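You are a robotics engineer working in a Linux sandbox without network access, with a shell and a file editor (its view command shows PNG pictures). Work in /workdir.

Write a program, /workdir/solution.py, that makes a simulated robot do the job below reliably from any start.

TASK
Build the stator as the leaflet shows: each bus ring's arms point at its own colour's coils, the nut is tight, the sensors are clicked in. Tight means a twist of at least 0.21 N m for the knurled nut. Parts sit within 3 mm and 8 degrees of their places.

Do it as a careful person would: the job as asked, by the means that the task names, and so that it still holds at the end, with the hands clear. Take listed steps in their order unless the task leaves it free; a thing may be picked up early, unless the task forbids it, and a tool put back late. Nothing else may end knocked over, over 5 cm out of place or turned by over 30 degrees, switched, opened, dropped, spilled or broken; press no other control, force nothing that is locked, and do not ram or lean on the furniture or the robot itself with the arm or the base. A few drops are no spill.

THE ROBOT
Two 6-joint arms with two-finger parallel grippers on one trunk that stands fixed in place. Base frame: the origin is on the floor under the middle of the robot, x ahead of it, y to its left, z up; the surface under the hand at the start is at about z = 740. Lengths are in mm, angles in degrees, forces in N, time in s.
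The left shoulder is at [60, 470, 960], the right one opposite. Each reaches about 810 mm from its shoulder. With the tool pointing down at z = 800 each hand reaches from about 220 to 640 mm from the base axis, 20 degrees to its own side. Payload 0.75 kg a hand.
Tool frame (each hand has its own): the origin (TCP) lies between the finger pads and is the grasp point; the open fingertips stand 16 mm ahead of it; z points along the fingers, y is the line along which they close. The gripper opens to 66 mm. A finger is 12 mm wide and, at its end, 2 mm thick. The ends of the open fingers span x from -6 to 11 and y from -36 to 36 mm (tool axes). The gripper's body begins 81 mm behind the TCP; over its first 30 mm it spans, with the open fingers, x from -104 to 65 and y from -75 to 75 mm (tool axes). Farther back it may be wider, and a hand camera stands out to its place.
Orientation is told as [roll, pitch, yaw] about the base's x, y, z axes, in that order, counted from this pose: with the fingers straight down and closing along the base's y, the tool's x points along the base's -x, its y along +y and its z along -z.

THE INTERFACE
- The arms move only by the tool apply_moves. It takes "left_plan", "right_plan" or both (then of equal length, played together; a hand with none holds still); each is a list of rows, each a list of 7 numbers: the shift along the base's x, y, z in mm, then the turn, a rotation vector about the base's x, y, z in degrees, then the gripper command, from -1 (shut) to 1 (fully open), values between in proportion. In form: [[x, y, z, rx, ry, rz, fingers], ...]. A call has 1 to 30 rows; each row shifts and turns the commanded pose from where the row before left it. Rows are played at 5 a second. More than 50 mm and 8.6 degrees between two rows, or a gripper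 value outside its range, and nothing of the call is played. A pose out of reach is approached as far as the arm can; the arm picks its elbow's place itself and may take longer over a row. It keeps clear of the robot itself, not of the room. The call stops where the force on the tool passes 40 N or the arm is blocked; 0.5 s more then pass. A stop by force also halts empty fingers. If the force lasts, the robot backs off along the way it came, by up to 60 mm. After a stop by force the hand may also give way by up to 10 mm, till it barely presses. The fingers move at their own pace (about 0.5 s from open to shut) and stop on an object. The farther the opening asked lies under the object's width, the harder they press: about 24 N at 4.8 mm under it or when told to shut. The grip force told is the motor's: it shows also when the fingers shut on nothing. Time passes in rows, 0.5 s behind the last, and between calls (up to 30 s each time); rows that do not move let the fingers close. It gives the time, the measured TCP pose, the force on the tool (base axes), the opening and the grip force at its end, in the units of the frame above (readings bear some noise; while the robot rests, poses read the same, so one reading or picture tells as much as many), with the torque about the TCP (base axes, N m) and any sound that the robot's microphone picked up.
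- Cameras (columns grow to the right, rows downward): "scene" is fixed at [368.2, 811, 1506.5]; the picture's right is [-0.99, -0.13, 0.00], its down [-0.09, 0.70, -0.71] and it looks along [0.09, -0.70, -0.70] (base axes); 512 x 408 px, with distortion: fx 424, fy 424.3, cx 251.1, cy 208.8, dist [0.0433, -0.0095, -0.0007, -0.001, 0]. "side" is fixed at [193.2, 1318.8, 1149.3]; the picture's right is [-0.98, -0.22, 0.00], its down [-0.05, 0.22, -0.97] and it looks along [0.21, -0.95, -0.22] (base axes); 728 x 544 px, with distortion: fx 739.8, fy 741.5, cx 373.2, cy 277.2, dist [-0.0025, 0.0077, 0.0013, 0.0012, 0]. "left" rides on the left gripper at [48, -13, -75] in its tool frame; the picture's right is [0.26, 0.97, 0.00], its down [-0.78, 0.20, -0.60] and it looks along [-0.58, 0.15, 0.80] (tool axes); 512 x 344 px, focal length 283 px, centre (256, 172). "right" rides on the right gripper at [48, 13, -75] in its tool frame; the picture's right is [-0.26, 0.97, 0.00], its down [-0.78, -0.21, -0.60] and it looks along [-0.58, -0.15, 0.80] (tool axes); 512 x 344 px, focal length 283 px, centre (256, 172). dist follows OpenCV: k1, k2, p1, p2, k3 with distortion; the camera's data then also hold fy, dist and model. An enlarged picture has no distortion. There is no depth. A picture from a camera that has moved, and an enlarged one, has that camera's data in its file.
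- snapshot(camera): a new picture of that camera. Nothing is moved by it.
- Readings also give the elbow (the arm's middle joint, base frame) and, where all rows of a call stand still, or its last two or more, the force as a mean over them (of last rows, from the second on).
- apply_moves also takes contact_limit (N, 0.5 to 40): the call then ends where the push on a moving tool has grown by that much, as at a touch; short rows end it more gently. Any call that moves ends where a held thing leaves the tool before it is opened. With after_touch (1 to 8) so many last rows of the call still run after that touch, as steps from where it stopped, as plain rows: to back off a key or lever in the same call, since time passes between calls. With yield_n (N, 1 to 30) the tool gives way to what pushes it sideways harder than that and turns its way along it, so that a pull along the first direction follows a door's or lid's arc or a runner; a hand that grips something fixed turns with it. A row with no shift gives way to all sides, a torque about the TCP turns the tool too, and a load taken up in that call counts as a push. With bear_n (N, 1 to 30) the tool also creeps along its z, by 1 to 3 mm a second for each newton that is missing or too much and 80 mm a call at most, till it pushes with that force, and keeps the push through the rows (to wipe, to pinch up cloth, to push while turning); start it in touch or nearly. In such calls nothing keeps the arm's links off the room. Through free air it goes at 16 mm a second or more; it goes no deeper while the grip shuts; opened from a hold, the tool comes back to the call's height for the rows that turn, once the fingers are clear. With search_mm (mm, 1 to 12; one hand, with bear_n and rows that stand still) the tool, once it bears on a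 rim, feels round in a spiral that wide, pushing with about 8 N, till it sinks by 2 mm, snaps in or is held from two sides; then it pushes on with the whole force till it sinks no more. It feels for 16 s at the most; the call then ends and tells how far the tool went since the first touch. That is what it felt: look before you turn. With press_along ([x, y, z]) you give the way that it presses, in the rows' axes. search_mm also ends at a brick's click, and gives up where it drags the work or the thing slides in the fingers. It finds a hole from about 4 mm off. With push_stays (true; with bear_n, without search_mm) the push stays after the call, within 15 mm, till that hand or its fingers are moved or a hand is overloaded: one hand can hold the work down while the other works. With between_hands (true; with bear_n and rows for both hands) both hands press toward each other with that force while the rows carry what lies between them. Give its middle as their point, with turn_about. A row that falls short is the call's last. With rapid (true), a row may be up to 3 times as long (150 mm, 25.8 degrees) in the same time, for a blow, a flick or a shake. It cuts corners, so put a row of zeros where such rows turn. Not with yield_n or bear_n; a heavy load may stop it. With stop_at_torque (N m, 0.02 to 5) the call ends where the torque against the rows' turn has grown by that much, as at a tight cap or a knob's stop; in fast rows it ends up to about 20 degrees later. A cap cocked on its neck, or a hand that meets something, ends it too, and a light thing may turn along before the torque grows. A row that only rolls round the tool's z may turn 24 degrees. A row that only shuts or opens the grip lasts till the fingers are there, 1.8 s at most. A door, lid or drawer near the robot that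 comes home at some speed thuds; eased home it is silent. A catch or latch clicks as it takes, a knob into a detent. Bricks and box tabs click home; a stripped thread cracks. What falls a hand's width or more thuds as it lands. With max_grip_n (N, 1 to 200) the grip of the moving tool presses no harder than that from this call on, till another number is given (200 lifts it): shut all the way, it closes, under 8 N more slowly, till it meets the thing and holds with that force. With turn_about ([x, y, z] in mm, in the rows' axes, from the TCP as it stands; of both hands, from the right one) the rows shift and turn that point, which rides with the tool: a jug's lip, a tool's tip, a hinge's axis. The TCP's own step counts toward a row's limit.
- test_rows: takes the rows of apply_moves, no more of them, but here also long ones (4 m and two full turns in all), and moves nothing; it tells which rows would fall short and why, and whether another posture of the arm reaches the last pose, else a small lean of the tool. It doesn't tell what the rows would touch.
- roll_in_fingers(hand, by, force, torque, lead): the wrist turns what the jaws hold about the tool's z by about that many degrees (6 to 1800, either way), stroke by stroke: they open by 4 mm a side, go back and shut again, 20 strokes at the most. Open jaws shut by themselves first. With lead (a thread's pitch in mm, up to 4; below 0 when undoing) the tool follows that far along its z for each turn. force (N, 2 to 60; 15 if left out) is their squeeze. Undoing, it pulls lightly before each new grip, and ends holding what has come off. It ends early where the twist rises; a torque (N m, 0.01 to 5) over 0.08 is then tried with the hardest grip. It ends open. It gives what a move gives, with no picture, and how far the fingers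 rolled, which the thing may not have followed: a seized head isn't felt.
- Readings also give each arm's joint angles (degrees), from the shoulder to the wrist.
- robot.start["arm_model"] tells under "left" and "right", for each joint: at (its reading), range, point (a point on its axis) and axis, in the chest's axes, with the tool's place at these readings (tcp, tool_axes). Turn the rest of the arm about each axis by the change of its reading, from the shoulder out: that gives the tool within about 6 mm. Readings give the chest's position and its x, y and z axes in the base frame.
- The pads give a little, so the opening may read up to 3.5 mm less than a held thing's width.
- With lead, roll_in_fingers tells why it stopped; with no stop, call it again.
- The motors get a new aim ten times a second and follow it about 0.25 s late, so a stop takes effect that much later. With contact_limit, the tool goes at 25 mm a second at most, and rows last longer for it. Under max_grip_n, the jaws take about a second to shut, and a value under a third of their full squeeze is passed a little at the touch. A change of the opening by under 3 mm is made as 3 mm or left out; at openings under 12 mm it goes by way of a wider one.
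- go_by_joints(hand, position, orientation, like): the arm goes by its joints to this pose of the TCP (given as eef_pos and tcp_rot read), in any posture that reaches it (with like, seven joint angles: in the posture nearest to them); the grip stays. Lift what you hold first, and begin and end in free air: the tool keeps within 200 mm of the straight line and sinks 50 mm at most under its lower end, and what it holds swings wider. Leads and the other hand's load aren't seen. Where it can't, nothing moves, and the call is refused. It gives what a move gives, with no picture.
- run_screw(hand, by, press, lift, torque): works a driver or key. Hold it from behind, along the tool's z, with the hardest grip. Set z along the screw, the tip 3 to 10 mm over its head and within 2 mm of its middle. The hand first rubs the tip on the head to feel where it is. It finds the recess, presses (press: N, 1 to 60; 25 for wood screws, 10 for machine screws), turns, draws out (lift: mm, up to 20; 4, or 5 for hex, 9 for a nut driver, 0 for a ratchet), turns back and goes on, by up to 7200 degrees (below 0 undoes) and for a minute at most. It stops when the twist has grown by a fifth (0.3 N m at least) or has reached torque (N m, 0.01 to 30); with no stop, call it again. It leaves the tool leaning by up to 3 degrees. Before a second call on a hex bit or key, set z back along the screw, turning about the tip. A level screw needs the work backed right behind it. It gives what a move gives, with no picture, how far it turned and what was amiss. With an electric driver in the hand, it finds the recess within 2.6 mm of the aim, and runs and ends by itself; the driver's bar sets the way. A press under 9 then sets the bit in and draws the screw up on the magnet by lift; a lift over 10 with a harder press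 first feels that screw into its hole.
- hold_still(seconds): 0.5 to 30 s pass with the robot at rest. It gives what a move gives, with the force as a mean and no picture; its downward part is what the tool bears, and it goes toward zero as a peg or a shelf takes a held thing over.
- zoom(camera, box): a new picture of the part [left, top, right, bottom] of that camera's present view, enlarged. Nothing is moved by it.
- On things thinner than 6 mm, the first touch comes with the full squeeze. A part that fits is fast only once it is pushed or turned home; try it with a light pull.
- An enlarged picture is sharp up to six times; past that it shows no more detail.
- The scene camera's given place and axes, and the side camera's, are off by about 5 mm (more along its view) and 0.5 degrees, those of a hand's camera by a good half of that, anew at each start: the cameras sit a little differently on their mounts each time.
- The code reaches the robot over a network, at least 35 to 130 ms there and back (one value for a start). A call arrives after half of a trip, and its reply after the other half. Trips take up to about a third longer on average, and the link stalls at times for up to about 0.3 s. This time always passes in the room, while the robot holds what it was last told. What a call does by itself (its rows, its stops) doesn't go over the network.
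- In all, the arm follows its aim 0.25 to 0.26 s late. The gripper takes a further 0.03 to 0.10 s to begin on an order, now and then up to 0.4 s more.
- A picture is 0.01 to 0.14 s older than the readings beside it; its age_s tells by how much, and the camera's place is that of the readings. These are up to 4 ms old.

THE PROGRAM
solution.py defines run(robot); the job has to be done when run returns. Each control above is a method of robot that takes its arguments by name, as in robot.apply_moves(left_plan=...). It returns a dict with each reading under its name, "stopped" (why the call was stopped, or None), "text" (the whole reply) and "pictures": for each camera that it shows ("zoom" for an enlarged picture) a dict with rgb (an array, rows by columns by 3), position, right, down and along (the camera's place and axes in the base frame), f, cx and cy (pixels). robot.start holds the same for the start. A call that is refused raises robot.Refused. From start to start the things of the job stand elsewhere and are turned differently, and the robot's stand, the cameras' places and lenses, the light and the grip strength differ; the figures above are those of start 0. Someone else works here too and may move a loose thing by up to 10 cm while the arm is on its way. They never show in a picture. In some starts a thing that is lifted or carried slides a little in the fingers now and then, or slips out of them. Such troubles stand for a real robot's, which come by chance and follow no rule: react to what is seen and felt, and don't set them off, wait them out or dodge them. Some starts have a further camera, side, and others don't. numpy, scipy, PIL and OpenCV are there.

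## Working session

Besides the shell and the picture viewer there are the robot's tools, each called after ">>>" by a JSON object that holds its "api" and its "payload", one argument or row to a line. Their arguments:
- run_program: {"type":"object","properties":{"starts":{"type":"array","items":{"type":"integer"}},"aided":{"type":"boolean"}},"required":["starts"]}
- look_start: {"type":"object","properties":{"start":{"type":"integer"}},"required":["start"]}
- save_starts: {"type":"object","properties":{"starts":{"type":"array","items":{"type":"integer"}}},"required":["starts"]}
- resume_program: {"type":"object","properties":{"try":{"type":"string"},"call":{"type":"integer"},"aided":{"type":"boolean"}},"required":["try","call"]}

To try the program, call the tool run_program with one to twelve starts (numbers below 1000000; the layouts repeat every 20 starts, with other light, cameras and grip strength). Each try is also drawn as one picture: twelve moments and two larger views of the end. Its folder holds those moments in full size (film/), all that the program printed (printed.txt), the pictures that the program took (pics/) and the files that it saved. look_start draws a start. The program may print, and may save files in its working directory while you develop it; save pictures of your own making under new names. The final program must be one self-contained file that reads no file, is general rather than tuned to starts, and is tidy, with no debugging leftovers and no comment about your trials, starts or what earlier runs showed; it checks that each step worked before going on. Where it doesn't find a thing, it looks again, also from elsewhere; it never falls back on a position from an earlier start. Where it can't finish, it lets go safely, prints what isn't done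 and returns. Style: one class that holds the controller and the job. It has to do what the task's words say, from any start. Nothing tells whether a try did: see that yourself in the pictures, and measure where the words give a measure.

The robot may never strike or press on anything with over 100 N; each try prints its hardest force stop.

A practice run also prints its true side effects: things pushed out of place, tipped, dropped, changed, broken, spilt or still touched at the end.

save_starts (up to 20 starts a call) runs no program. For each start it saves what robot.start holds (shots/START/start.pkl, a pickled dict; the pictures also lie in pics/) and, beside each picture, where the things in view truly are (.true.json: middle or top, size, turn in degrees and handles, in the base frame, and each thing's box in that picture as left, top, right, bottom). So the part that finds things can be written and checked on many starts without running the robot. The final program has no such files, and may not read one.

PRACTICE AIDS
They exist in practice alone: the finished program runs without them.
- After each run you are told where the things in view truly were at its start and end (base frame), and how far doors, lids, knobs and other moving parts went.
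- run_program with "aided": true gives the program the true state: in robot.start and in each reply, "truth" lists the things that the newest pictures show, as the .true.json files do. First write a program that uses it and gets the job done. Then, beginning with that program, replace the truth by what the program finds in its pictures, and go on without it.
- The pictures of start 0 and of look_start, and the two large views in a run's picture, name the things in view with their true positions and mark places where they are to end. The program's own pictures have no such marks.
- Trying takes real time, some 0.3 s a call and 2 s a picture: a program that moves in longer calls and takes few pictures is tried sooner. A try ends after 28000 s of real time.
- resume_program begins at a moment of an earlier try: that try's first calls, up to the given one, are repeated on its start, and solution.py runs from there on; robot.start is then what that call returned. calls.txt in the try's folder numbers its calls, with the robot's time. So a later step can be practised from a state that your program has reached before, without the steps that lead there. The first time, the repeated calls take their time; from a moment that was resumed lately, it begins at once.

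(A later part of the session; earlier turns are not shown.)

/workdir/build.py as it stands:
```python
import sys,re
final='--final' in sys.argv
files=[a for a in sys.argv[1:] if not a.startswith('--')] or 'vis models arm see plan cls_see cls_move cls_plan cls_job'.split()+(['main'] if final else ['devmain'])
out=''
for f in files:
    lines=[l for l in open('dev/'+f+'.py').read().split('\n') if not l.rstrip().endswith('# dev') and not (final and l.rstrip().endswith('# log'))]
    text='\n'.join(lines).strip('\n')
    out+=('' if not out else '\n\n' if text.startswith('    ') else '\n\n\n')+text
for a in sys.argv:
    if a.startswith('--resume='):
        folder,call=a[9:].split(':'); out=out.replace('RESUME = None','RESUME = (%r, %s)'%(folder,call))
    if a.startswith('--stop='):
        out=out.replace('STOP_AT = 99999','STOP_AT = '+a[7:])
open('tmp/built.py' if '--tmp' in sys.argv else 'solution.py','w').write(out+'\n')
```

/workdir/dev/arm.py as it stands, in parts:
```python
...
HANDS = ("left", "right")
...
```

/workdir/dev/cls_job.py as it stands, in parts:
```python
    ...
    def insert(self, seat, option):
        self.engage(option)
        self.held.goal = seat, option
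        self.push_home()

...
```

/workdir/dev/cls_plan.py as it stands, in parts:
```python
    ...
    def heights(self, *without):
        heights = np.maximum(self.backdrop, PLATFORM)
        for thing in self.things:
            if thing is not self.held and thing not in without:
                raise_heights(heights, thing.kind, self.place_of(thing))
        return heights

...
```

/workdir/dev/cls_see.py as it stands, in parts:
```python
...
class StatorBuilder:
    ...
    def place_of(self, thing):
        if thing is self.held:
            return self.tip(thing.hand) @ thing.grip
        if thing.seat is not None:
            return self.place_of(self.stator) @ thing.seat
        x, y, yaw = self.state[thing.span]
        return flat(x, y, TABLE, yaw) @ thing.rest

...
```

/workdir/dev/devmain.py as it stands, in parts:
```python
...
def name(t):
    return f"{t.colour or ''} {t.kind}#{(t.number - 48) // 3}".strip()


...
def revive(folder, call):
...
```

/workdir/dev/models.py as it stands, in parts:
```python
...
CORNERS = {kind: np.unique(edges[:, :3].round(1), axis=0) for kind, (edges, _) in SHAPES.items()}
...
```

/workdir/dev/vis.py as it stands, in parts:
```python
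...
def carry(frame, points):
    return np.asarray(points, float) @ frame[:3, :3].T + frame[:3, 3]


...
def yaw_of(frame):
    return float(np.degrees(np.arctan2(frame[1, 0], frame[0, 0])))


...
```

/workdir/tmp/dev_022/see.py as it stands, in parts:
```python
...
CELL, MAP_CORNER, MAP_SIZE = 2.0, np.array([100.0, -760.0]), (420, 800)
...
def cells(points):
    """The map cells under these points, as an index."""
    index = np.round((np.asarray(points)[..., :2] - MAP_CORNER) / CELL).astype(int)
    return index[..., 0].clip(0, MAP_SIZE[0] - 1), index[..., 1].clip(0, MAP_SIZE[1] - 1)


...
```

```bash
cd /workdir && cat dev/cls_job.py
```

```text
    # ---- Handling parts

    def pick(self, hop):
        """Takes a part as planned. Tells whether it did; it doesn't where a close look changes the plan."""
        thing, hand, grasp = hop.thing, hop.hand, GRASPS[hop.thing.kind][hop.index]
        planned = self.place_of(thing)
        self.opening[hand] = min(grasp.width + 14, 66)
        self.travel(hand, planned @ grasp.pose @ LOOK_BACK)
        seen = self.look(hand)["seen"]
        if thing not in self.things:
            return False
        if thing not in seen:
            self.things.remove(thing)
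            raise Trouble(f"no {thing.kind} where one was seen")
        change = offset(planned, self.place_of(thing))
        if np.linalg.norm(change[:3]) > 12 or np.linalg.norm(change[3:]) > 12:
            return False
        goal = self.place_of(thing) @ grasp.pose
        if np.linalg.norm(row_between(self.tip(hand), goal @ LOOK_BACK)[:3]) > 5:
            self.move(hand, goal @ pose((0, 0, -35)))
        thing.failures = thing.failures + 1.0 * (np.arange(len(GRASPS[thing.kind])) == hop.index)
        self.grip(hand, thing, hop.index)
        self.move(hand, raised(self.tip(hand), 25), step=20.0)
        return True

    def grip(self, hand, thing, index):
        """Brings the open fingers round a part and shuts them."""
        grasp = GRASPS[thing.kind][index]
        goal = self.place_of(thing) @ grasp.pose
        if np.linalg.norm(self.settle(hand, goal, 1.5, 4)[:3]) > 4.5:
            raise Trouble("the fingers did not get round the part")
        self.relax(hand)
        width = self.fingers(hand, 0)
        self.note("shut", hand, thing, grasp.width, width, offset(goal, self.tip(hand)))  # log
        if not 0.68 * grasp.width < width < grasp.width + 3:
            raise Trouble("the grip missed")
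        slide = offset(goal, self.tip(hand))[:3] * [1, 0, 1]
        thing.hand, thing.index, thing.grip, thing.failures = hand, index, inv(grasp.pose @ pose(slide)), 0.0
        self.held = thing

    def let_go(self, spare):
        """Opens the fingers by this much and draws them back from the held part."""
        thing, hand = self.held, self.held.hand
        self.relax(hand)
        place, self.held = self.place_of(thing), None
        self.fingers(hand, self.reply[hand + "_opening"] + spare)
        return place

    def put_down(self, place):
        """Lowers the held part until the bench takes it, and lets go."""
        thing, hand = self.held, self.held.hand
        self.travel(hand, raised(place, 25) @ inv(thing.grip))
        seen = thing in self.look(hand)["seen"]
        if clearance(grown(self.heights(), 3), place[None], CORNERS[thing.kind])[0] < -2:
            raise Trouble("the place is taken")
        self.settle(hand, raised(place, 5) @ inv(thing.grip), 3.0, 2)
        for depth in (1, 5):
            miss = self.move(hand, raised(place, -depth) @ inv(thing.grip), step=4.0, learn=0, force=(0, 0, -3))
            self.note("down", thing, depth, miss)  # log
            if miss[2] > -0.5:
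                break
        if seen and miss[2] - depth > 8:
            raise Trouble("the part does not get down to the bench")
        rest = max(RESTS.get(thing.kind, [UPRIGHT]), key=lambda rest: rest[2, :3] @ place[2, :3])
        self.set_place(thing, self.let_go(14), rest, 3.0)
        self.move(hand, self.tip(hand) @ LOOK_BACK, step=20.0)
        if not seen:
            self.things.remove(thing)
            self.search(place[:2, 3])

    def put_aside(self):
        """Puts the held part down on the nearest free place."""
        thing, heights = self.held, self.heights()
        places, cramped = self.free_places(thing, heights, False)
        costs = self.grasp_costs(thing, places, (grown(heights, 4), grown(heights, 14)))
        costs = costs[HANDS.index(thing.hand), :, thing.index] + cramped
        self.put_down(places[np.argmin(costs)])

    def over_seat(self, seat, height):
        """The fingertips' pose that holds the part over its seat, its foot at this height of the stator."""
        return self.place_of(self.stator) @ raised(seat, height - seat[2, 3]) @ inv(self.held.grip)

    def foot_height(self):
        return (inv(self.place_of(self.stator)) @ self.place_of(self.held))[2, 3]

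    def press(self, seat, height, push, radius=0.0):
        """Pushes the held part down to a height, circling its seat's axis to shake it in. Gives its foot's height."""
        ways = [flat(x, y, 0, 3 * x * y / radius ** 2) for x, y in ngon(radius, 8)] if radius else []
        goals = [self.over_seat(seat @ way, height) for way in ways + [UPRIGHT]]
        miss = self.move(self.held.hand, *goals, step=6.0, learn=0, force=(0, 0, -push))
        self.note("press", height, push, radius, self.foot_height() - height, miss, self.reply["left_ft_force"])  # log
        return self.foot_height()

    def engage(self, seat):
        """Brings the held part onto the tooth or post, or into the socket, that leads to its seat."""
        thing, hand, entry = self.held, self.held.hand, ENTRIES[self.held.kind]
        self.travel(hand, self.over_seat(seat, (STUD_TOP if thing.kind == "ring" else entry) + 14), 10.0)
        if thing.kind == "ring":
            self.look(hand)
            self.settle(hand, self.over_seat(seat, STUD_TOP + 5), 2.5, 2)
            self.move(hand, self.over_seat(seat, entry + 10), step=10.0, learn=4.0)
        for _ in range(4):
            seen = self.look(hand)["seen"]
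            if thing not in seen or self.stator not in seen:
                raise Trouble("the part or the stator is not seen")
            miss = self.settle(hand, self.over_seat(seat, entry + 3.5), 1.0, 4)
            self.note("aligned", thing, miss)  # log
            if any(self.press(seat, entry - 3, 5, radius) < entry - 4.2 for radius in (0, 1.5, 2.5, 3.5)):
                return
            self.move(hand, self.over_seat(seat, entry + 9), step=8.0, learn=0)
        raise Trouble(f"the {thing.kind} does not go on")

    def rise_over(self, view, thing, seat):
        """How far over its seat a view shows a part; None where it isn't there."""
        stator = inv(self.camera(view)) @ self.place_of(self.stator)
        blockers = moved(stator, self.shape_of(self.stator))[1][12:] if thing.kind in ("coil", "sensor") else ()
        fits = [fit_edges(view, SHAPES[thing.kind], stator @ raised(seat, rise), [0.5, 0.5, 3, 0.7, 0.7, 2], blockers,
                          widths=(3, 2, 1.4, 1, 0.7, 0.7))
                for rise in np.arange(0, ENTRIES[thing.kind] - seat[2, 3] + 4, 3)]
        fit = max(fits, key=lambda one: one["match"] + 0.05 * (one is fits[0]))
        change, (_, inside, _, _) = offset(stator @ seat, fit["pose"]), appearance(view, thing.kind, fit["pose"])
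        filled = sum(inside[colour] for colour in ([thing.colour] if thing.colour else LOOKS[thing.kind][0]))
        self.note("seated", view, thing, fit, change, filled)  # log
        if (fit["match"] > GOOD_MATCH[thing.kind] and filled > 0.35 * FILL[thing.kind]
                and np.hypot(*change[:2]) < 3 and np.abs(change[3:]).max() < 8):
            return change[2]

    def twist(self, hand):
        return -float(self.read[hand][:3, 2] @ self.reply[hand + "_torque"])

    def turn_nut(self, hand, near_home):
        """Makes one stroke with the wrist, feeling for the twist near the end of the thread. Tells if it is tight."""
        if not near_home:
            self.roll(hand, STROKE, 8.5, stop_at_torque=0.25)
            return False
        twists, width = [0.0] * 3, self.reply[hand + "_opening"]
        for angle in np.arange(self.aim[hand][5] + 10, STROKE, 10):
            self.roll(hand, angle, 5.0)
            self.note("twist", self.joints[hand][5], round(self.twist(hand) * 100), self.reply[hand + "_opening"], self.foot_height())  # log
            if self.reply[hand + "_opening"] < width - 0.6:
                return np.mean(twists[-3:]) > TIGHT - 0.03
            twists.append(self.twist(hand))
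            if np.mean(twists[-3:]) > TIGHT:
                return True
        return False

    def drive_home(self, seat):
        """Takes the held part as far toward its seat as one grip does. Tells whether it is fast there."""
        kind, hand, floor = self.held.kind, self.held.hand, seat[2, 3]
        if kind == "nut":
            rise = self.foot_height() - floor
            if rise > THREAD - 0.7:
                self.press(seat, floor + THREAD, 4)
            return self.turn_nut(hand, rise < 2.2)
        if kind == "sensor":
            self.sounds = ""
            for push in (3, 8, 13, 18, 22):
                self.press(seat, floor - 2, push)
                if "snap" in self.sounds:
                    return True
            return False
        for push, radius in ((4, 0), (5, 0), (7, 0), (8, 1.5), (12, 2)):
            if self.press(seat, max(floor, self.foot_height() - 11), push, radius) < floor + 1.5:
                break
        return True

    def push_home(self):
        """Drives the held part on, lets go of it and looks how far it has got."""
        thing, hand, (_, option) = self.held, self.held.hand, self.held.goal
        try:
            thing.fast = self.drive_home(option)
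        except Trouble as trouble:
            self.note("stopped", trouble)  # log
            thing.fast = False
        rise = self.foot_height() - option[2, 3]
        self.let_go(12 if thing.kind == "nut" else 7)
        thing.seat = raised(option, rise)
        self.move(hand, raised(self.tip(hand), 35), step=20.0)
        if thing.kind == "nut" and not thing.fast:
            self.roll(hand, -STROKE, 23.0)
        self.review(thing)

    def review(self, thing):
        seat, option = thing.goal
        self.things.remove(thing)
        view = self.look("left")
        rise = self.rise_over(view, thing, option) if self.stator in view["seen"] else None
        if rise is None:
            raise Trouble(f"the {thing.kind} is not seen on its seat")
        self.things.append(thing)
        thing.seat = raised(option, rise)
        if thing.fast and rise < 2.4:
            thing.seat, thing.goal = seat, None

    def insert(self, seat, option):
        self.engage(option)
        self.held.goal = seat, option
        self.push_home()

    def retake(self, thing):
        """Grips a part anew that is on its way to its seat, and drives it on."""
        hand, grasp = "left", GRASPS[thing.kind][thing.index]
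        if thing.kind == "nut":
            thing.seat = thing.seat @ flat(0, 0, 0, yaw_of(inv(self.place_of(thing)) @ self.tip(hand) @ inv(grasp.pose)))
        self.opening[hand] = grasp.width + (11 if thing.kind == "nut" else 7)
        above = raised(self.place_of(thing) @ grasp.pose, 18)
        if np.linalg.norm(row_between(self.tip(hand), above)[:3]) > 30:
            self.travel(hand, raised(above, 20))
            self.look(hand)
        self.move(hand, above, step=20.0)
        self.grip(hand, thing, thing.index)
        thing.seat = None
        self.push_home()

    def slide_stator(self, angle, distance):
        """Draws the stator over the mat by a tooth, as far as swinging the hand upright takes it."""
        hand, tooth, tilts = "left", flat(0, 0, 0, angle) @ pose((67, 0, 38)), np.arange(-4, 46, 0.25)
        grasps = np.array([[tooth @ pose(turn=(0, tilt, 0)) @ tool_pose((0, 0, -9), yaw) for tilt in tilts]
                           for yaw in (0, 180)])
        tips = self.place_of(self.stator) @ grasps
        costs = self.strain(hand, tips) + self.strain(hand, tips @ LOOK_BACK) - self.joints_for(hand, tips)[..., 2] / 15
        costs[clearance(grown(self.heights(), 14), tips.reshape(-1, 4, 4), BODY).reshape(2, -1) < 8] = np.inf
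        if not np.isfinite(costs.min()):
            raise Trouble("the stator is out of reach")
        side, first = np.unravel_index(np.argmin(costs), costs.shape)
        self.opening[hand] = 32.0
        self.travel(hand, tips[side, first] @ LOOK_BACK)
        self.see_stator()
        start = self.place_of(self.stator)
        tips, way = start @ grasps[side, :first + 1], (start @ tooth)[:3, 0]
        self.settle(hand, tips[-1] @ pose((0, 0, -22)), 1.5, 3)
        miss = self.settle(hand, tips[-1], 2.0, 2)
        self.note("tooth", tilts[first], side, miss, self.joints[hand])  # log
        if np.linalg.norm(miss[:3]) > 5 or not 20 < self.fingers(hand, 0) < 29:
            raise Trouble("the grip on the stator missed")
        goals = []
        for run in np.arange(15, distance + 22, 15):
            options = pose(run * way) @ tips
            elbows = np.abs(self.joints_for(hand, options)[:, 2] - self.joints[hand][2] + run / 20)
            best = np.argmin(np.where(np.isfinite(self.strain(hand, options)), elbows, np.inf))
            if elbows[best] > 2 and goals:
                break
            goals.append(options[best])
        try:
            miss = self.move(hand, *goals, step=6.0, learn=0, force=15 * way + [0, 0, 3])
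            self.note("drag", len(goals), miss, self.reply["left_ft_force"], self.reply["left_opening"], self.joints[hand])  # log
        finally:
            self.relax(hand)
            shift = (self.tip(hand) @ pose((0, 0, -9)) - start @ tooth)[:3, 3]
            self.set_place(self.stator, pose(shift) @ start, UPRIGHT, 5.0)
            self.fingers(hand, 32)
            self.move(hand, self.tip(hand) @ LOOK_BACK, step=20.0)
        self.see_stator()

    def see_stator(self):
        if self.stator not in self.look("left")["seen"]:
            raise Trouble("the stator is not seen")

    # ---- The job

    def next_hop(self, kind, colour, seats):
        parts = self.loose(kind, colour)
        hop = min((self.route(part, seats, direct=True) for part in parts), key=lambda hop: hop.cost)
        if hop.cost > 1.6:
            hop = min((self.route(part, seats) for part in parts), key=lambda hop: hop.cost)
        if np.isfinite(hop.cost):
            return hop
        others = sorted((thing for thing in self.loose() if thing is not parts[0]),
                        key=lambda thing: np.linalg.norm((self.place_of(thing) - self.place_of(parts[0]))[:2, 3]))
        near = np.linalg.norm(MAP_POINTS - self.place_of(parts[0])[:2, 3], axis=2) < 130
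        return min((self.route(thing, keep_out=near) for thing in others[:2] + parts[:1]), key=lambda hop: hop.cost)

    def advance(self, kind, colour, seats):
        """Does the next thing that it takes to fill one of these seats."""
        if self.held:
            return self.put_aside()
        for thing in self.things:
            if thing.goal:
                return self.retake(thing)
        if not self.stator or not self.loose(kind, colour):
            self.search(self.tip(HANDS[self.parked["left"]])[:2, 3])
            if not self.stator or not self.loose(kind, colour):
                raise Trouble(f"no {kind} is found")
        if self.overreach(np.zeros((1, 2)))[0] > 0:
            pull, in_the_way, swept = self.stator_way()
            self.note("way", pull, in_the_way)  # log
            if not in_the_way:
                return self.slide_stator(*pull)
            hop = min((self.route(thing, keep_out=swept) for thing in in_the_way), key=lambda hop: hop.cost)
        else:
            hop = self.next_hop(kind, colour, seats)
        self.note("hop", hop)  # log
        if not np.isfinite(hop.cost):
            raise Trouble(f"no way to take the {hop.thing.kind}")
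        if self.pick(hop):
            self.insert(*hop.seat) if hop.seat else self.put_down(hop.place)
        elif self.missing():
            self.search(self.tip(hop.hand)[:2, 3])

    def recover(self):
        """Backs the working hand off, and looks round it."""
        hand = HANDS[self.parked["left"]]
        if self.held and self.reply[hand + "_opening"] < 0.55 * GRASPS[self.held.kind][self.held.index].width:
            self.things.remove(self.held)
            self.held = None
        if not self.held:
            self.fingers(hand, max(self.opening[hand], self.reply[hand + "_opening"] + 8))
        self.move(hand, raised(self.tip(hand), 45), step=20.0)
        if not self.held:
            self.search(self.tip(hand)[:2, 3])

    def open_seats(self, seats):
        return [seat for seat in seats if not any(thing.seat is seat for thing in self.things)]

    def fill_one(self, kind, colour, seats):
        """Works until one of these seats is filled. Tells whether it got there."""
        troubles = 0
        for _ in range(30):
            try:
                self.advance(kind, colour, seats)
            except Trouble as trouble:
                self.note("trouble", trouble)  # log
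                troubles += 1
                with suppress(Trouble):
                    self.recover()
            if len(self.open_seats(seats)) < len(seats):
                return True
            if troubles > 6:
                break
        return False

    def build(self):
        self.survey()
        for kind, colour, seats in STEPS:
            while self.open_seats(seats):
                if not self.fill_one(kind, colour, self.open_seats(seats)):
                    return
        for hand in HANDS:
            self.park(hand)
```

```bash
cd /workdir && cat dev/devmain.py dev/util.py tmp/mt.py; ls runs | tail -30
```

```text
import pickle, time, traceback
np.set_printoptions(precision=1, suppress=True, linewidth=200)


def name(t):
    return f"{t.colour or ''} {t.kind}#{(t.number - 48) // 3}".strip()


class Dev(StatorBuilder):
    pics = 0
    calls = 2
    def picture(self, hand):
        view = super().picture(hand)
        self.pics += 1
        view["n"] = self.pics
        return view

    def note(self, what, *a):
        L = self.__dict__.setdefault("log", [])
        t = "%6.1f" % self.reply["clock"]
        if what == "view":
            v = a[0]
            L.append(dict(what=what, n=v["n"], hand=v["hand"], camera=self.camera(v), opening=v["opening"], mount=self.mounts[v["hand"]], mat=self.mats[v["hand"]],
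                          things=[(x.kind, x.colour, self.place_of(x), x in v["seen"], x.seat is not None, x is self.held) for x in self.things]))
            print(t, "  view", v["n"], v["hand"], "tip", self.tip(v["hand"], v["joints"])[:3, 3], "seen", len(v["seen"]), "missing", self.missing())
        elif what == "move":
            L.append(dict(what=what, t=self.reply["clock"], hand=a[0], miss=a[1], seen=a[2], run=a[3], lead=a[4], learn=a[5], rows=a[6], q=self.joints[a[0]], force=self.reply[a[0] + "_ft_force"], torque=self.reply[a[0] + "_torque"], command=inverse(self.arms[a[0]], self.command[a[0]])))
        elif what == "sight":
            v, x, fit, change, chi = a
            L.append(dict(what=what, n=v["n"], kind=x.kind, number=x.number, match=fit["match"], count=fit["count"], change=change, chi=chi, range=np.linalg.norm(fit["pose"][:3, 3])))
            if np.linalg.norm(fit["pose"][:3, 3]) < (230 if x.kind == "stator" else 165):
                print(t, "    sight", v["n"], name(x), "%.2f" % fit["match"], fit["count"], change, "%.0f" % chi)
        elif what == "discover":
            v, kind, spot, found = a
            if found[kind][0] > 0.3:
                print(t, "    discover", v["n"], kind, spot[:2].round(), "%.2f" % found[kind][0], found[kind][1], np.round(found[kind][4], 2).tolist())
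        elif what in ("grip", "seated"):
            print(t, "   ", what, a[0]["n"], name(a[1]), "%.2f" % a[2]["match"], a[2]["count"], a[3], *["%.2f" % x for x in a[4:]])
        elif what == "stator":
            print(t, "    stator", a[0]["n"], "%.2f" % a[1]["match"], a[2])
        elif what == "pocket":
            print(t, "    pocket", a[0]["n"], a[1], "%.2f" % a[2], {k: round(float(x), 2) for k, x in a[3].items() if x > 0.05})
        elif what == "mount":
            print(t, "    mount", a[0], [(round(m, 2), s.round(1).tolist()) for m, s in a[1]])
        elif what == "hop":
            h = a[0]; tip = self.place_of(h.thing) @ GRASPS[h.thing.kind][h.index].pose
            print(t, "HOP", name(h.thing), self.place_of(h.thing)[:3, 3].round(), h.hand, "cost %.2f" % h.cost, "grasp", h.index, GRASPS[h.thing.kind][h.index].width, "tilt %.0f" % np.degrees(np.arccos(-tip[2, 2].clip(-1, 1))),
                  "->", ("seat", h.seat[0][:3, 3].round()) if h.seat else None if h.place is None else (h.place[:3, 3].round(), "up %.1f" % h.place[2, 2]))
        else:
            print(t, "  " + what.upper() if what == "trouble" else "    " + what, *[name(x) if isinstance(x, SimpleNamespace) else [name(y) for y in x] if what == "way" and isinstance(x, list) else round(x, 1) if isinstance(x, float) else x for x in a])

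    def take(self, reply):
        super().take(reply)
        extra = {k: v for k, v in reply.items() if v and not k.startswith(("left", "right", "chest", "text", "pictures", "clock", "stopped", "stops so", "arm_model", "truth"))}
        if extra:
            print("%6.1f" % reply["clock"], "  EXTRA", str(extra)[:200])

    def advance(self, *a):
        keep = {k: v for k, v in self.__dict__.items() if k not in ("robot", "reply", "log", "moments") + MAPS}
        self.moments[self.robot.calls] = pickle.dumps(keep)
        print("%6.1f" % self.reply["clock"], "call", self.robot.calls)
        if self.robot.calls > STOP_AT:
            raise SystemExit
        return super().advance(*a)

    def survey(self):
        if not RESUME:
            return super().survey()

    def dump(self):
        steps = [seat for *_, seats in STEPS for seat in seats]
        pickle.dump(dict(log=self.log, moments=self.moments, maps={k: getattr(self, k).astype(np.float16 if "votes" in k else getattr(self, k).dtype) for k in MAPS}), open("log.pkl", "wb"))


MAPS = ("mat_votes", "pale_votes", "bench", "backdrop")
RESUME = None
STOP_AT = 99999


class Counting:
    def __init__(self, robot):
        self.inner, self.calls = robot, 0

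    def __getattr__(self, name):
        thing = getattr(self.inner, name)
        if name in ("start", "Refused"):
            return thing
        def call(**options):
            self.calls += 1
            return thing(**options)
        return call


def revive(folder, call):
    D = pickle.load(open("/workdir/runs/" + folder + "/log.pkl", "rb"))
    B = Dev.__new__(Dev)
    B.sounds = ""
    B.__dict__.update(pickle.loads(D["moments"][call]))
    B.__dict__.update({k: v.astype(float) if "votes" in k else v for k, v in D["maps"].items()})
    seats = [seat for *_, seats in STEPS for seat in seats]
    for thing in B.things:
        if thing.seat is not None:
            thing.seat = next((seat for seat in seats if np.allclose(seat, thing.seat)), thing.seat)
        if np.allclose(thing.rest, POCKET):
            thing.rest = POCKET
    return B


def run(robot):
    import sys, io
    real, sys.stdout = sys.stdout, io.StringIO()
    try:
        go(robot)
    finally:
        text, sys.stdout = sys.stdout.getvalue(), real
        open("out.txt", "w").write(text)
        lines = text.split("\n")
        print("\n".join([l[:110] for l in lines if "TROUBLE" in l][:4] + [l[:200] for l in lines[-6:] if not l[:6].strip()[:1].isdigit()]))


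def go(robot):
    if RESUME:
        B = revive(*RESUME)
        B.robot = Counting(robot)
        B.robot.calls = RESUME[1]
        B.take(robot.start)
    else:
        B = Dev(Counting(robot))
    B.log, B.moments = [], {}
    try:
        B.build()
    except SystemExit:
        pass
    except BaseException:
        print(traceback.format_exc())
    finally:
        B.dump()
    print("END seated", sum(t.seat is not None for t in B.things), "pics", B.pics, "cpu %.0f" % time.process_time())
import json,glob,sys,pickle,os
sys.path.insert(0,'/workdir/dev'); sys.path.insert(0,'/workdir/tmp')
from vis import *
from mt import mont
np.set_printoptions(precision=2,suppress=True,linewidth=170)
def load(f):
    j=json.load(open(f[:-3]+'json')); j['rgb']=np.ascontiguousarray(cv2.imread(f)[...,::-1]); v=make_view(j); v['file']=f; return v
def draw(view,items,k=2,crop=None,gain=1.5):
    im=cv2.resize(np.clip(view['rgb'][...,::-1]*gain,0,255).astype(np.uint8),None,fx=k,fy=k,interpolation=cv2.INTER_CUBIC)
    im=np.ascontiguousarray(im)
    for it in items:
        shape,frame=it[:2]; col=it[2] if len(it)>2 else (0,255,0)
        p,a=edge_points(view,shape,frame,it[3] if len(it)>3 else (),spacing=3)
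        for u in project(view,carry(frame,p)):
            c=((u+.5)*k-.5); cv2.circle(im,(int(round(c[0])),int(round(c[1]))),1 if k>3 else 0,col,-1)
    if crop: im=im[crop[1]*k:crop[3]*k,crop[0]*k:crop[2]*k]
    return im
def dark_free(v,thr=50):
    g=cv2.GaussianBlur(v['rgb'].max(2),(0,0),1.5)
    m=cv2.morphologyEx((g<thr).astype(np.uint8),cv2.MORPH_OPEN,np.ones((9,9)))
    n,l,st,_=cv2.connectedComponentsWithStats(m)
    m=np.isin(l,[i for i in range(1,n) if st[i,4]>6000])
    v['free']=1-cv2.dilate(m.astype(np.uint8),np.ones((9,9)))
import sys,cv2,numpy as np,glob
def mont(fs,cols,out,w=None,label=True):
    ims=[]
    for f in fs:
        im=cv2.imread(f) if isinstance(f,str) else f.copy()
        if w: im=cv2.resize(im,(w,int(round(im.shape[0]*w/im.shape[1]))),interpolation=cv2.INTER_AREA if w<im.shape[1] else cv2.INTER_CUBIC)
        if label and isinstance(f,str): cv2.putText(im,f.split('/')[-1][:-4],(3,14),0,0.5,(0,255,255),1)
        ims.append(im)
    H=max(i.shape[0] for i in ims);W=max(i.shape[1] for i in ims)
    ims=[cv2.copyMakeBorder(i,0,H-i.shape[0],0,W-i.shape[1],0) for i in ims]
    while len(ims)%cols: ims.append(np.zeros_like(ims[0]))
    cv2.imwrite(out,np.vstack([np.hstack(ims[i:i+cols]) for i in range(0,len(ims),cols)]))
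if __name__=='__main__':
    mont(sys.argv[3:],int(sys.argv[1]),'tmp/v.png',int(sys.argv[2]) or None)
015_start1
016_start1
017_start1
018_start1
019_start1
020_start1
021_start1
022_start0
022_start1
022_start14
022_start15
022_start2
022_start4
022_start5
022_start7
023_start0
023_start14
023_start5
024_start23
024_start26
024_start28
024_start29
024_start30
024_start31
024_start32
024_start33
024_start36
024_start37
024_start38
024_start39
```

```bash
cd /workdir && for s in 26 38 28; do echo "=== $s"; grep -E "HOP|TROUBLE|END|way|drag" runs/024_start$s/out.txt | cut -c1-150 | tail -32; done; ls runs/024_start26
```

```text
=== 26
  70.5     drag 5 [-1.1  0.7  1.8  0.3  0.8  0.2] [14.2, -15.3, -0.1] 26.2 [-47.3  47.4  79.6  -0.8  52.1  -3.4]
  74.0     way [315  20] []
  82.9     drag 2 [-1.3 -0.4  0.9  0.5  0.5  0.3] [13.1, -12.0, -0.3] 25.5 [-48.5  39.   96.1   1.7  35.3  -9.9]
  86.0 HOP red coil#1 [307. 246. 740.] left cost 0.00 grasp 5 42 tilt 0 -> ('seat', array([ 61., -16.,  14.]))
 107.1 HOP red coil#6 [466. 218. 740.] left cost 0.00 grasp 16 42 tilt 0 -> ('seat', array([61., 16., 14.]))
 129.6 HOP red coil#20 [ 471. -187.  740.] right cost 1.26 grasp 5 42 tilt 0 -> (array([360., -40., 740.]), 'up 1.0')
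 154.9 HOP red coil#20 [360. -39. 740.] left cost 0.07 grasp 16 42 tilt 0 -> ('seat', array([-61.,  16.,  14.]))
 188.3 HOP red coil#16 [ 478. -278.  740.] right cost 1.32 grasp 5 42 tilt 0 -> (array([360., -40., 740.]), 'up 1.0')
 211.9 HOP red coil#16 [360. -39. 740.] left cost 0.07 grasp 16 42 tilt 0 -> ('seat', array([-61., -16.,  14.]))
 249.2 HOP yellow coil#2 [399. 302. 740.] left cost 0.00 grasp 5 42 tilt 0 -> ('seat', array([16., 61., 14.]))
 265.1   TROUBLE stopped in row 5 (left hand): the held thing left the tool; the commanded pose is now the measured one
 270.1 HOP yellow coil#7 [507. 297. 740.] left cost 0.00 grasp 5 42 tilt 0 -> ('seat', array([16., 61., 14.]))
 300.6 HOP yellow coil#23 [378. 300. 740.] left cost 0.00 grasp 5 42 tilt 0 -> ('seat', array([-45., -45.,  14.]))
 323.5 HOP yellow coil#10 [294. -93. 740.] right cost 1.02 grasp 5 42 tilt 0 -> (array([300., -60., 740.]), 'up 1.0')
 348.4 HOP yellow coil#10 [301. -59. 740.] left cost 0.00 grasp 16 42 tilt 0 -> ('seat', array([45., 45., 14.]))
 375.3 HOP yellow coil#11 [ 347. -165.  740.] right cost 1.08 grasp 5 42 tilt 0 -> (array([300., -60., 740.]), 'up 1.0')
 396.3 HOP yellow coil#11 [300. -60. 740.] left cost 0.00 grasp 16 42 tilt 0 -> ('seat', array([-16., -61.,  14.]))
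 427.7 HOP blue coil#8 [447. 413. 740.] left cost 0.00 grasp 5 42 tilt 0 -> ('seat', array([-16.,  61.,  14.]))
 449.8 HOP blue coil#3 [305. 346. 740.] left cost 0.07 grasp 5 42 tilt 0 -> ('seat', array([-45.,  45.,  14.]))
 462.7   TROUBLE stopped in row 5 (left hand): the held thing left the tool; the commanded pose is now the measured one
 507.3 HOP blue coil#12 [ 463. -111.  740.] right cost 1.09 grasp 5 42 tilt 0 -> (array([340., -40., 740.]), 'up 1.0')
 532.4 HOP blue coil#12 [340. -40. 740.] left cost 0.00 grasp 16 42 tilt 0 -> ('seat', array([-45.,  45.,  14.]))
 556.0 HOP blue coil#18 [ 408. -377.  740.] right cost 1.22 grasp 5 42 tilt 0 -> (array([300., -60., 740.]), 'up 1.0')
 583.2 HOP blue coil#18 [302. -57. 740.] left cost 0.00 grasp 5 42 tilt 0 -> ('seat', array([ 16., -61.,  14.]))
 645.9   TROUBLE no coil is found
 727.7   TROUBLE no coil is found
 806.3   TROUBLE no coil is found
 887.4   TROUBLE no coil is found
 966.3   TROUBLE no coil is found
1045.3   TROUBLE no coil is found
1125.8   TROUBLE no coil is found
END seated 11 pics 212 cpu 188
=== 38
 109.5 HOP red coil#0 [454. -91. 740.] right cost 1.13 grasp 5 42 tilt 0 -> (array([260., -60., 740.]), 'up 1.0')
 126.3   TROUBLE stopped in row 2 (right hand): the held thing left the tool; the commanded pose is now the measured one
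 131.0 HOP red coil#23 [455. -88. 740.] right cost 1.13 grasp 5 42 tilt 0 -> (array([260., -60., 740.]), 'up 1.0')
 153.5 HOP red coil#23 [260. -59. 740.] left cost 0.00 grasp 5 42 tilt 0 -> ('seat', array([-61.,  16.,  14.]))
 182.8 HOP red coil#1 [528. -14. 740.] right cost 1.51 grasp 8 42 tilt 30 -> (array([400.,  80., 740.]), 'up 1.0')
 216.1 HOP red coil#1 [400.  79. 740.] left cost 0.00 grasp 5 42 tilt 0 -> ('seat', array([-61., -16.,  14.]))
 242.8 HOP yellow coil#2 [311. 126. 740.] left cost 0.00 grasp 5 42 tilt 0 -> ('seat', array([-45., -45.,  14.]))
 267.1 HOP yellow coil#15 [419. 514. 740.] left cost 0.00 grasp 5 42 tilt 0 -> ('seat', array([-16., -61.,  14.]))
 292.0 HOP yellow coil#3 [342.  -4. 740.] left cost 0.00 grasp 16 42 tilt 0 -> ('seat', array([45., 45., 14.]))
 316.3 HOP yellow coil#21 [304. 365. 740.] left cost 0.29 grasp 5 42 tilt 0 -> ('seat', array([16., 61., 14.]))
 342.1 HOP blue coil#20 [502. 608. 740.] left cost 0.00 grasp 16 42 tilt 0 -> ('seat', array([-16.,  61.,  14.]))
 356.7   TROUBLE the fingers did not get round the part
 361.0 HOP blue coil#17 [403. 616. 740.] left cost 0.00 grasp 5 42 tilt 0 -> ('seat', array([-16.,  61.,  14.]))
 373.3   TROUBLE stopped in row 5 (left hand): the held thing left the tool; the commanded pose is now the measured one
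 408.8 HOP blue coil#20 [502. 606. 740.] left cost 0.00 grasp 5 42 tilt 0 -> ('seat', array([-16.,  61.,  14.]))
 435.7 HOP blue coil#5 [488.  68. 740.] left cost 0.16 grasp 16 42 tilt 0 -> ('seat', array([-45.,  45.,  14.]))
 449.8   TROUBLE the fingers did not get round the part
 492.6 HOP blue coil#5 [488.  68. 740.] left cost 0.32 grasp 5 42 tilt 0 -> ('seat', array([-45.,  45.,  14.]))
 522.6 HOP blue coil#11 [ 363. -131.  740.] right cost 1.06 grasp 16 42 tilt 0 -> (array([340., -40., 740.]), 'up 1.0')
 546.0 HOP blue coil#11 [340. -39. 740.] left cost 0.00 grasp 16 42 tilt 0 -> ('seat', array([ 16., -61.,  14.]))
 618.1   TROUBLE no coil is found
 704.7 HOP blue coil#28 [398. 617. 740.] left cost 0.00 grasp 5 42 tilt 0 -> ('seat', array([ 45., -45.,  14.]))
 709.0   TROUBLE no coil where one was seen
 781.4   TROUBLE no coil is found
 790.4 HOP blue coil#30 [398. 617. 740.] left cost 0.00 grasp 5 42 tilt 0 -> ('seat', array([ 45., -45.,  14.]))
 794.5   TROUBLE no coil where one was seen
 864.3 HOP blue coil#31 [395. 620. 740.] left cost 0.00 grasp 5 42 tilt 0 -> ('seat', array([ 45., -45.,  14.]))
 867.7   TROUBLE no coil where one was seen
 948.6   TROUBLE no coil is found
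 966.6 HOP blue coil#32 [398. 617. 740.] left cost 0.00 grasp 5 42 tilt 0 -> ('seat', array([ 45., -45.,  14.]))
 970.1   TROUBLE no coil where one was seen
END seated 11 pics 185 cpu 163
=== 28
 148.4 HOP yellow coil#1 [319. -61. 740.] right cost 1.62 grasp 5 42 tilt 0 -> (array([320., -20., 740.]), 'up 1.0')
 170.1 HOP blue coil#20 [ 317. -346.  740.] right cost 10.04 grasp 5 42 tilt 0 -> (array([ 340., -400.,  740.]), 'up 1.0')
 189.3 HOP sensor#21 [ 487. -252.  745.] right cost 10.06 grasp 49 15.8 tilt 0 -> (array([ 463., -340.,  745.]), 'up 0.0')
 209.8 HOP yellow coil#15 [ 411. -247.  740.] right cost 10.12 grasp 5 42 tilt 0 -> (array([ 440., -420.,  740.]), 'up 1.0')
 231.2 HOP yellow coil#1 [320. -21. 740.] left cost 1.63 grasp 5 42 tilt 0 -> (array([300., -20., 740.]), 'up 1.0')
 254.4 HOP yellow coil#1 [300. -22. 740.] left cost 1.61 grasp 5 42 tilt 0 -> (array([320., -20., 740.]), 'up 1.0')
 272.0 HOP yellow coil#1 [320. -22. 740.] left cost 1.63 grasp 5 42 tilt 0 -> (array([300., -20., 740.]), 'up 1.0')
 289.6 HOP yellow coil#1 [301. -21. 740.] left cost 1.61 grasp 5 42 tilt 0 -> (array([320., -20., 740.]), 'up 1.0')
 304.8 HOP yellow coil#1 [319. -19. 740.] left cost 1.63 grasp 5 42 tilt 0 -> (array([300., -20., 740.]), 'up 1.0')
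 322.9 HOP yellow coil#1 [301. -20. 740.] left cost 1.61 grasp 5 42 tilt 0 -> (array([320., -20., 740.]), 'up 1.0')
 338.9 HOP yellow coil#1 [320. -22. 740.] left cost 1.63 grasp 5 42 tilt 0 -> (array([300., -20., 740.]), 'up 1.0')
 355.9 HOP yellow coil#1 [301. -22. 740.] left cost 1.61 grasp 5 42 tilt 0 -> (array([320., -20., 740.]), 'up 1.0')
 371.6 HOP yellow coil#1 [320. -21. 740.] left cost 1.63 grasp 5 42 tilt 0 -> (array([300., -20., 740.]), 'up 1.0')
 390.8 HOP yellow coil#1 [300. -20. 740.] left cost 1.61 grasp 5 42 tilt 0 -> (array([320., -20., 740.]), 'up 1.0')
 407.6 HOP yellow coil#1 [320. -20. 740.] left cost 1.63 grasp 5 42 tilt 0 -> (array([300., -20., 740.]), 'up 1.0')
 424.3 HOP yellow coil#1 [300. -19. 740.] left cost 1.61 grasp 5 42 tilt 0 -> (array([320., -20., 740.]), 'up 1.0')
 440.9 HOP yellow coil#1 [320. -21. 740.] left cost 1.63 grasp 5 42 tilt 0 -> (array([300., -20., 740.]), 'up 1.0')
 459.2 HOP yellow coil#1 [299. -19. 740.] left cost 1.61 grasp 5 42 tilt 0 -> (array([320., -20., 740.]), 'up 1.0')
 478.6 HOP yellow coil#1 [320. -21. 740.] left cost 1.63 grasp 5 42 tilt 0 -> (array([300., -20., 740.]), 'up 1.0')
 495.0 HOP yellow coil#1 [300. -19. 740.] left cost 1.61 grasp 5 42 tilt 0 -> (array([320., -20., 740.]), 'up 1.0')
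 511.4 HOP yellow coil#1 [321. -21. 740.] left cost 1.63 grasp 5 42 tilt 0 -> (array([300., -20., 740.]), 'up 1.0')
 531.1 HOP yellow coil#1 [300. -20. 740.] left cost 1.61 grasp 5 42 tilt 0 -> (array([320., -20., 740.]), 'up 1.0')
 547.8 HOP yellow coil#1 [321. -21. 740.] left cost 1.63 grasp 5 42 tilt 0 -> (array([300., -20., 740.]), 'up 1.0')
 556.0   TROUBLE the fingers did not get round the part
 560.4 HOP yellow coil#1 [321. -22. 740.] left cost 1.68 grasp 4 42 tilt 10 -> (array([300., -20., 740.]), 'up 1.0')
 581.4 HOP yellow coil#1 [299. -20. 740.] left cost 1.61 grasp 5 42 tilt 0 -> (array([320., -20., 740.]), 'up 1.0')
 598.0 HOP yellow coil#1 [319. -20. 740.] left cost 1.63 grasp 5 42 tilt 0 -> (array([300., -20., 740.]), 'up 1.0')
 614.2 HOP yellow coil#1 [300. -20. 740.] left cost 1.61 grasp 5 42 tilt 0 -> (array([320., -20., 740.]), 'up 1.0')
 633.9 HOP yellow coil#1 [319. -19. 740.] left cost 1.63 grasp 5 42 tilt 0 -> (array([300., -20., 740.]), 'up 1.0')
 651.4 HOP yellow coil#1 [299. -20. 740.] left cost 1.61 grasp 5 42 tilt 0 -> (array([320., -20., 740.]), 'up 1.0')
 667.5 HOP yellow coil#1 [320. -21. 740.] left cost 1.63 grasp 5 42 tilt 0 -> (array([300., -20., 740.]), 'up 1.0')
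END seated 2 pics 80 cpu 154
calls.txt
film
film.png
log.pkl
out.txt
pics
printed.txt
solution.py
```

View /workdir/start0/pics/000_scene.png

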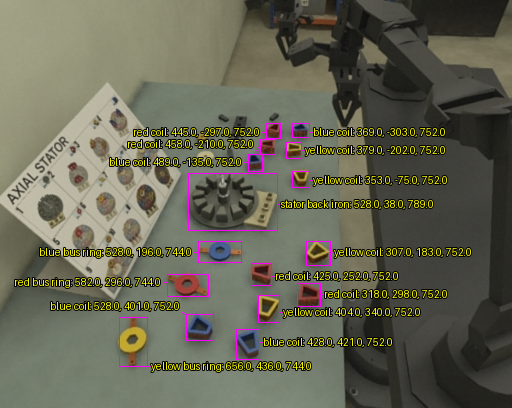

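```bash
cd /workdir && grep -E "HOP|TROUBLE|way|drag|call" runs/024_start28/out.txt | cut -c1-150 | head -24; cat > tmp/mapv.py <<'E'
import sys; sys.path.insert(0,'/workdir'); sys.path.insert(0,'/workdir/tmp')
from built import *
COL={'red':(0,0,255),'yellow':(0,220,255),'blue':(255,80,0),None:(255,255,255)}
def px(p): return (int(round((760-p[1])/CELL*1.2)) ,int(round((860-p[0])/CELL*1.2)))
def mapimg(B,extra=()):
    im=np.zeros((int(740/2*1.2),int(1400/2*1.2),3),np.uint8)
    v,u=np.mgrid[:im.shape[0],:im.shape[1]]
    P=np.dstack([860-v*CELL/1.2,760-u*CELL/1.2]); c=cells(P)
    H=B.heights()
    im[B.bench[c]]=(70,90,70); h=H[c]; im[h>0]=np.clip(90+h[h>0,None]*1.2,0,255)
    for t in B.things:
        pl=B.place_of(t); pts=carry(pl,CORNERS[t.kind])
        cv2.polylines(im,[cv2.convexHull(np.array([px(p) for p in pts]))],True,COL[t.colour],1)
        cv2.putText(im,str((t.number-48)//3),px(pl[:3,3]+[20,0,0]),0,0.35,(255,255,255))
    for h in HANDS:
        for r in (590,690): cv2.circle(im,px(B.arms[h][0]),int(r/2*1.2),(120,120,0),1)
    for pts,col in extra:
        for p in pts: cv2.circle(im,px(p),1,col,-1)
    return im
E
python3 build.py --tmp; cat > tmp/a1.py <<'E'
from mapv import *
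import re
calls=[int(x) for x in re.findall(r'call (\d+)',open('runs/024_start28/out.txt').read())]
print(calls[:12])
B=revive('024_start28',calls[9])
cv2.imwrite('tmp/v.png',mapimg(B))
for t in B.things: print(name(t),B.place_of(t)[:3,3].round(),round(yaw_of(B.place_of(t))),t.seat is not None)
E
python3 tmp/a1.py
```

```text
  26.2 call 19
  26.2     way [345 140] ['yellow coil#1', 'yellow coil#2']
  26.2 HOP yellow coil#2 [340. 116. 740.] left cost 1.08 grasp 16 42 tilt 0 -> (array([280., 220., 740.]), 'up 1.0')
  56.9 call 33
  56.9     way [345 140] ['yellow coil#1']
  56.9 HOP yellow coil#1 [309.  16. 740.] right cost 1.79 grasp 16 42 tilt 0 -> (array([320., -60., 740.]), 'up 1.0')
  78.5 call 49
  78.5     way [345 140] []
 101.6     drag 9 [8.9 8.3 0.8 0.4 0.7 1.1] [25.4, -12.3, -11.0] 27.2 [-55.   47.5  79.5   0.4  56.5 140.4]
 104.6 call 62
 104.6 HOP red coil#7 [384. 249. 740.] left cost 0.00 grasp 16 42 tilt 0 -> ('seat', array([ 61., -16.,  14.]))
 127.8 call 79
 127.8 HOP red coil#8 [465. 205. 740.] left cost 0.00 grasp 5 42 tilt 0 -> ('seat', array([-61.,  16.,  14.]))
 148.4 call 98
 148.4 HOP yellow coil#1 [319. -61. 740.] right cost 1.62 grasp 5 42 tilt 0 -> (array([320., -20., 740.]), 'up 1.0')
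 170.1 call 112
 170.1 HOP blue coil#20 [ 317. -346.  740.] right cost 10.04 grasp 5 42 tilt 0 -> (array([ 340., -400.,  740.]), 'up 1.0')
 189.3 call 126
 189.3 HOP sensor#21 [ 487. -252.  745.] right cost 10.06 grasp 49 15.8 tilt 0 -> (array([ 463., -340.,  745.]), 'up 0.0')
 209.8 call 139
 209.8 HOP yellow coil#15 [ 411. -247.  740.] right cost 10.12 grasp 5 42 tilt 0 -> (array([ 440., -420.,  740.]), 'up 1.0')
 231.2 call 153
 231.2 HOP yellow coil#1 [320. -21. 740.] left cost 1.63 grasp 5 42 tilt 0 -> (array([300., -20., 740.]), 'up 1.0')
 254.4 call 167
[19, 33, 49, 62, 79, 98, 112, 126, 139, 153, 167, 182]
stator#0 [396.  88. 740.] -178 False
yellow coil#1 [320. -21. 740.] 0 False
yellow coil#2 [280. 220. 740.] 0 False
nut#3 [ 600. -189.  740.] 0 False
blue coil#4 [528. -95. 740.] -172 False
blue ring#5 [599. 200. 740.] 12 False
washer#6 [ 605. -101.  740.] 4 False
red ring#9 [612. 326. 740.] 18 False
yellow coil#10 [434. 327. 740.] -158 False
yellow ring#11 [600. 498. 740.] 111 False
blue coil#12 [457. 409. 740.] 156 False
red coil#13 [ 335. -199.  740.] -10 False
red coil#14 [ 506. -182.  740.] 163 False
yellow coil#15 [ 442. -419.  740.] 0 False
blue coil#16 [350. 462. 740.] 4 False
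holder#17 [ 569. -308.  740.] 91 False
sensor#18 [ 606. -288.  745.] 40 False
sensor#19 [ 710. -207.  745.] -141 False
blue coil#20 [ 338. -401.  740.] -1 False
sensor#21 [ 464. -339.  745.] -1 False
red coil#7 [334. 103. 754.] 167 True
red coil#8 [458.  73. 754.] -13 True
```

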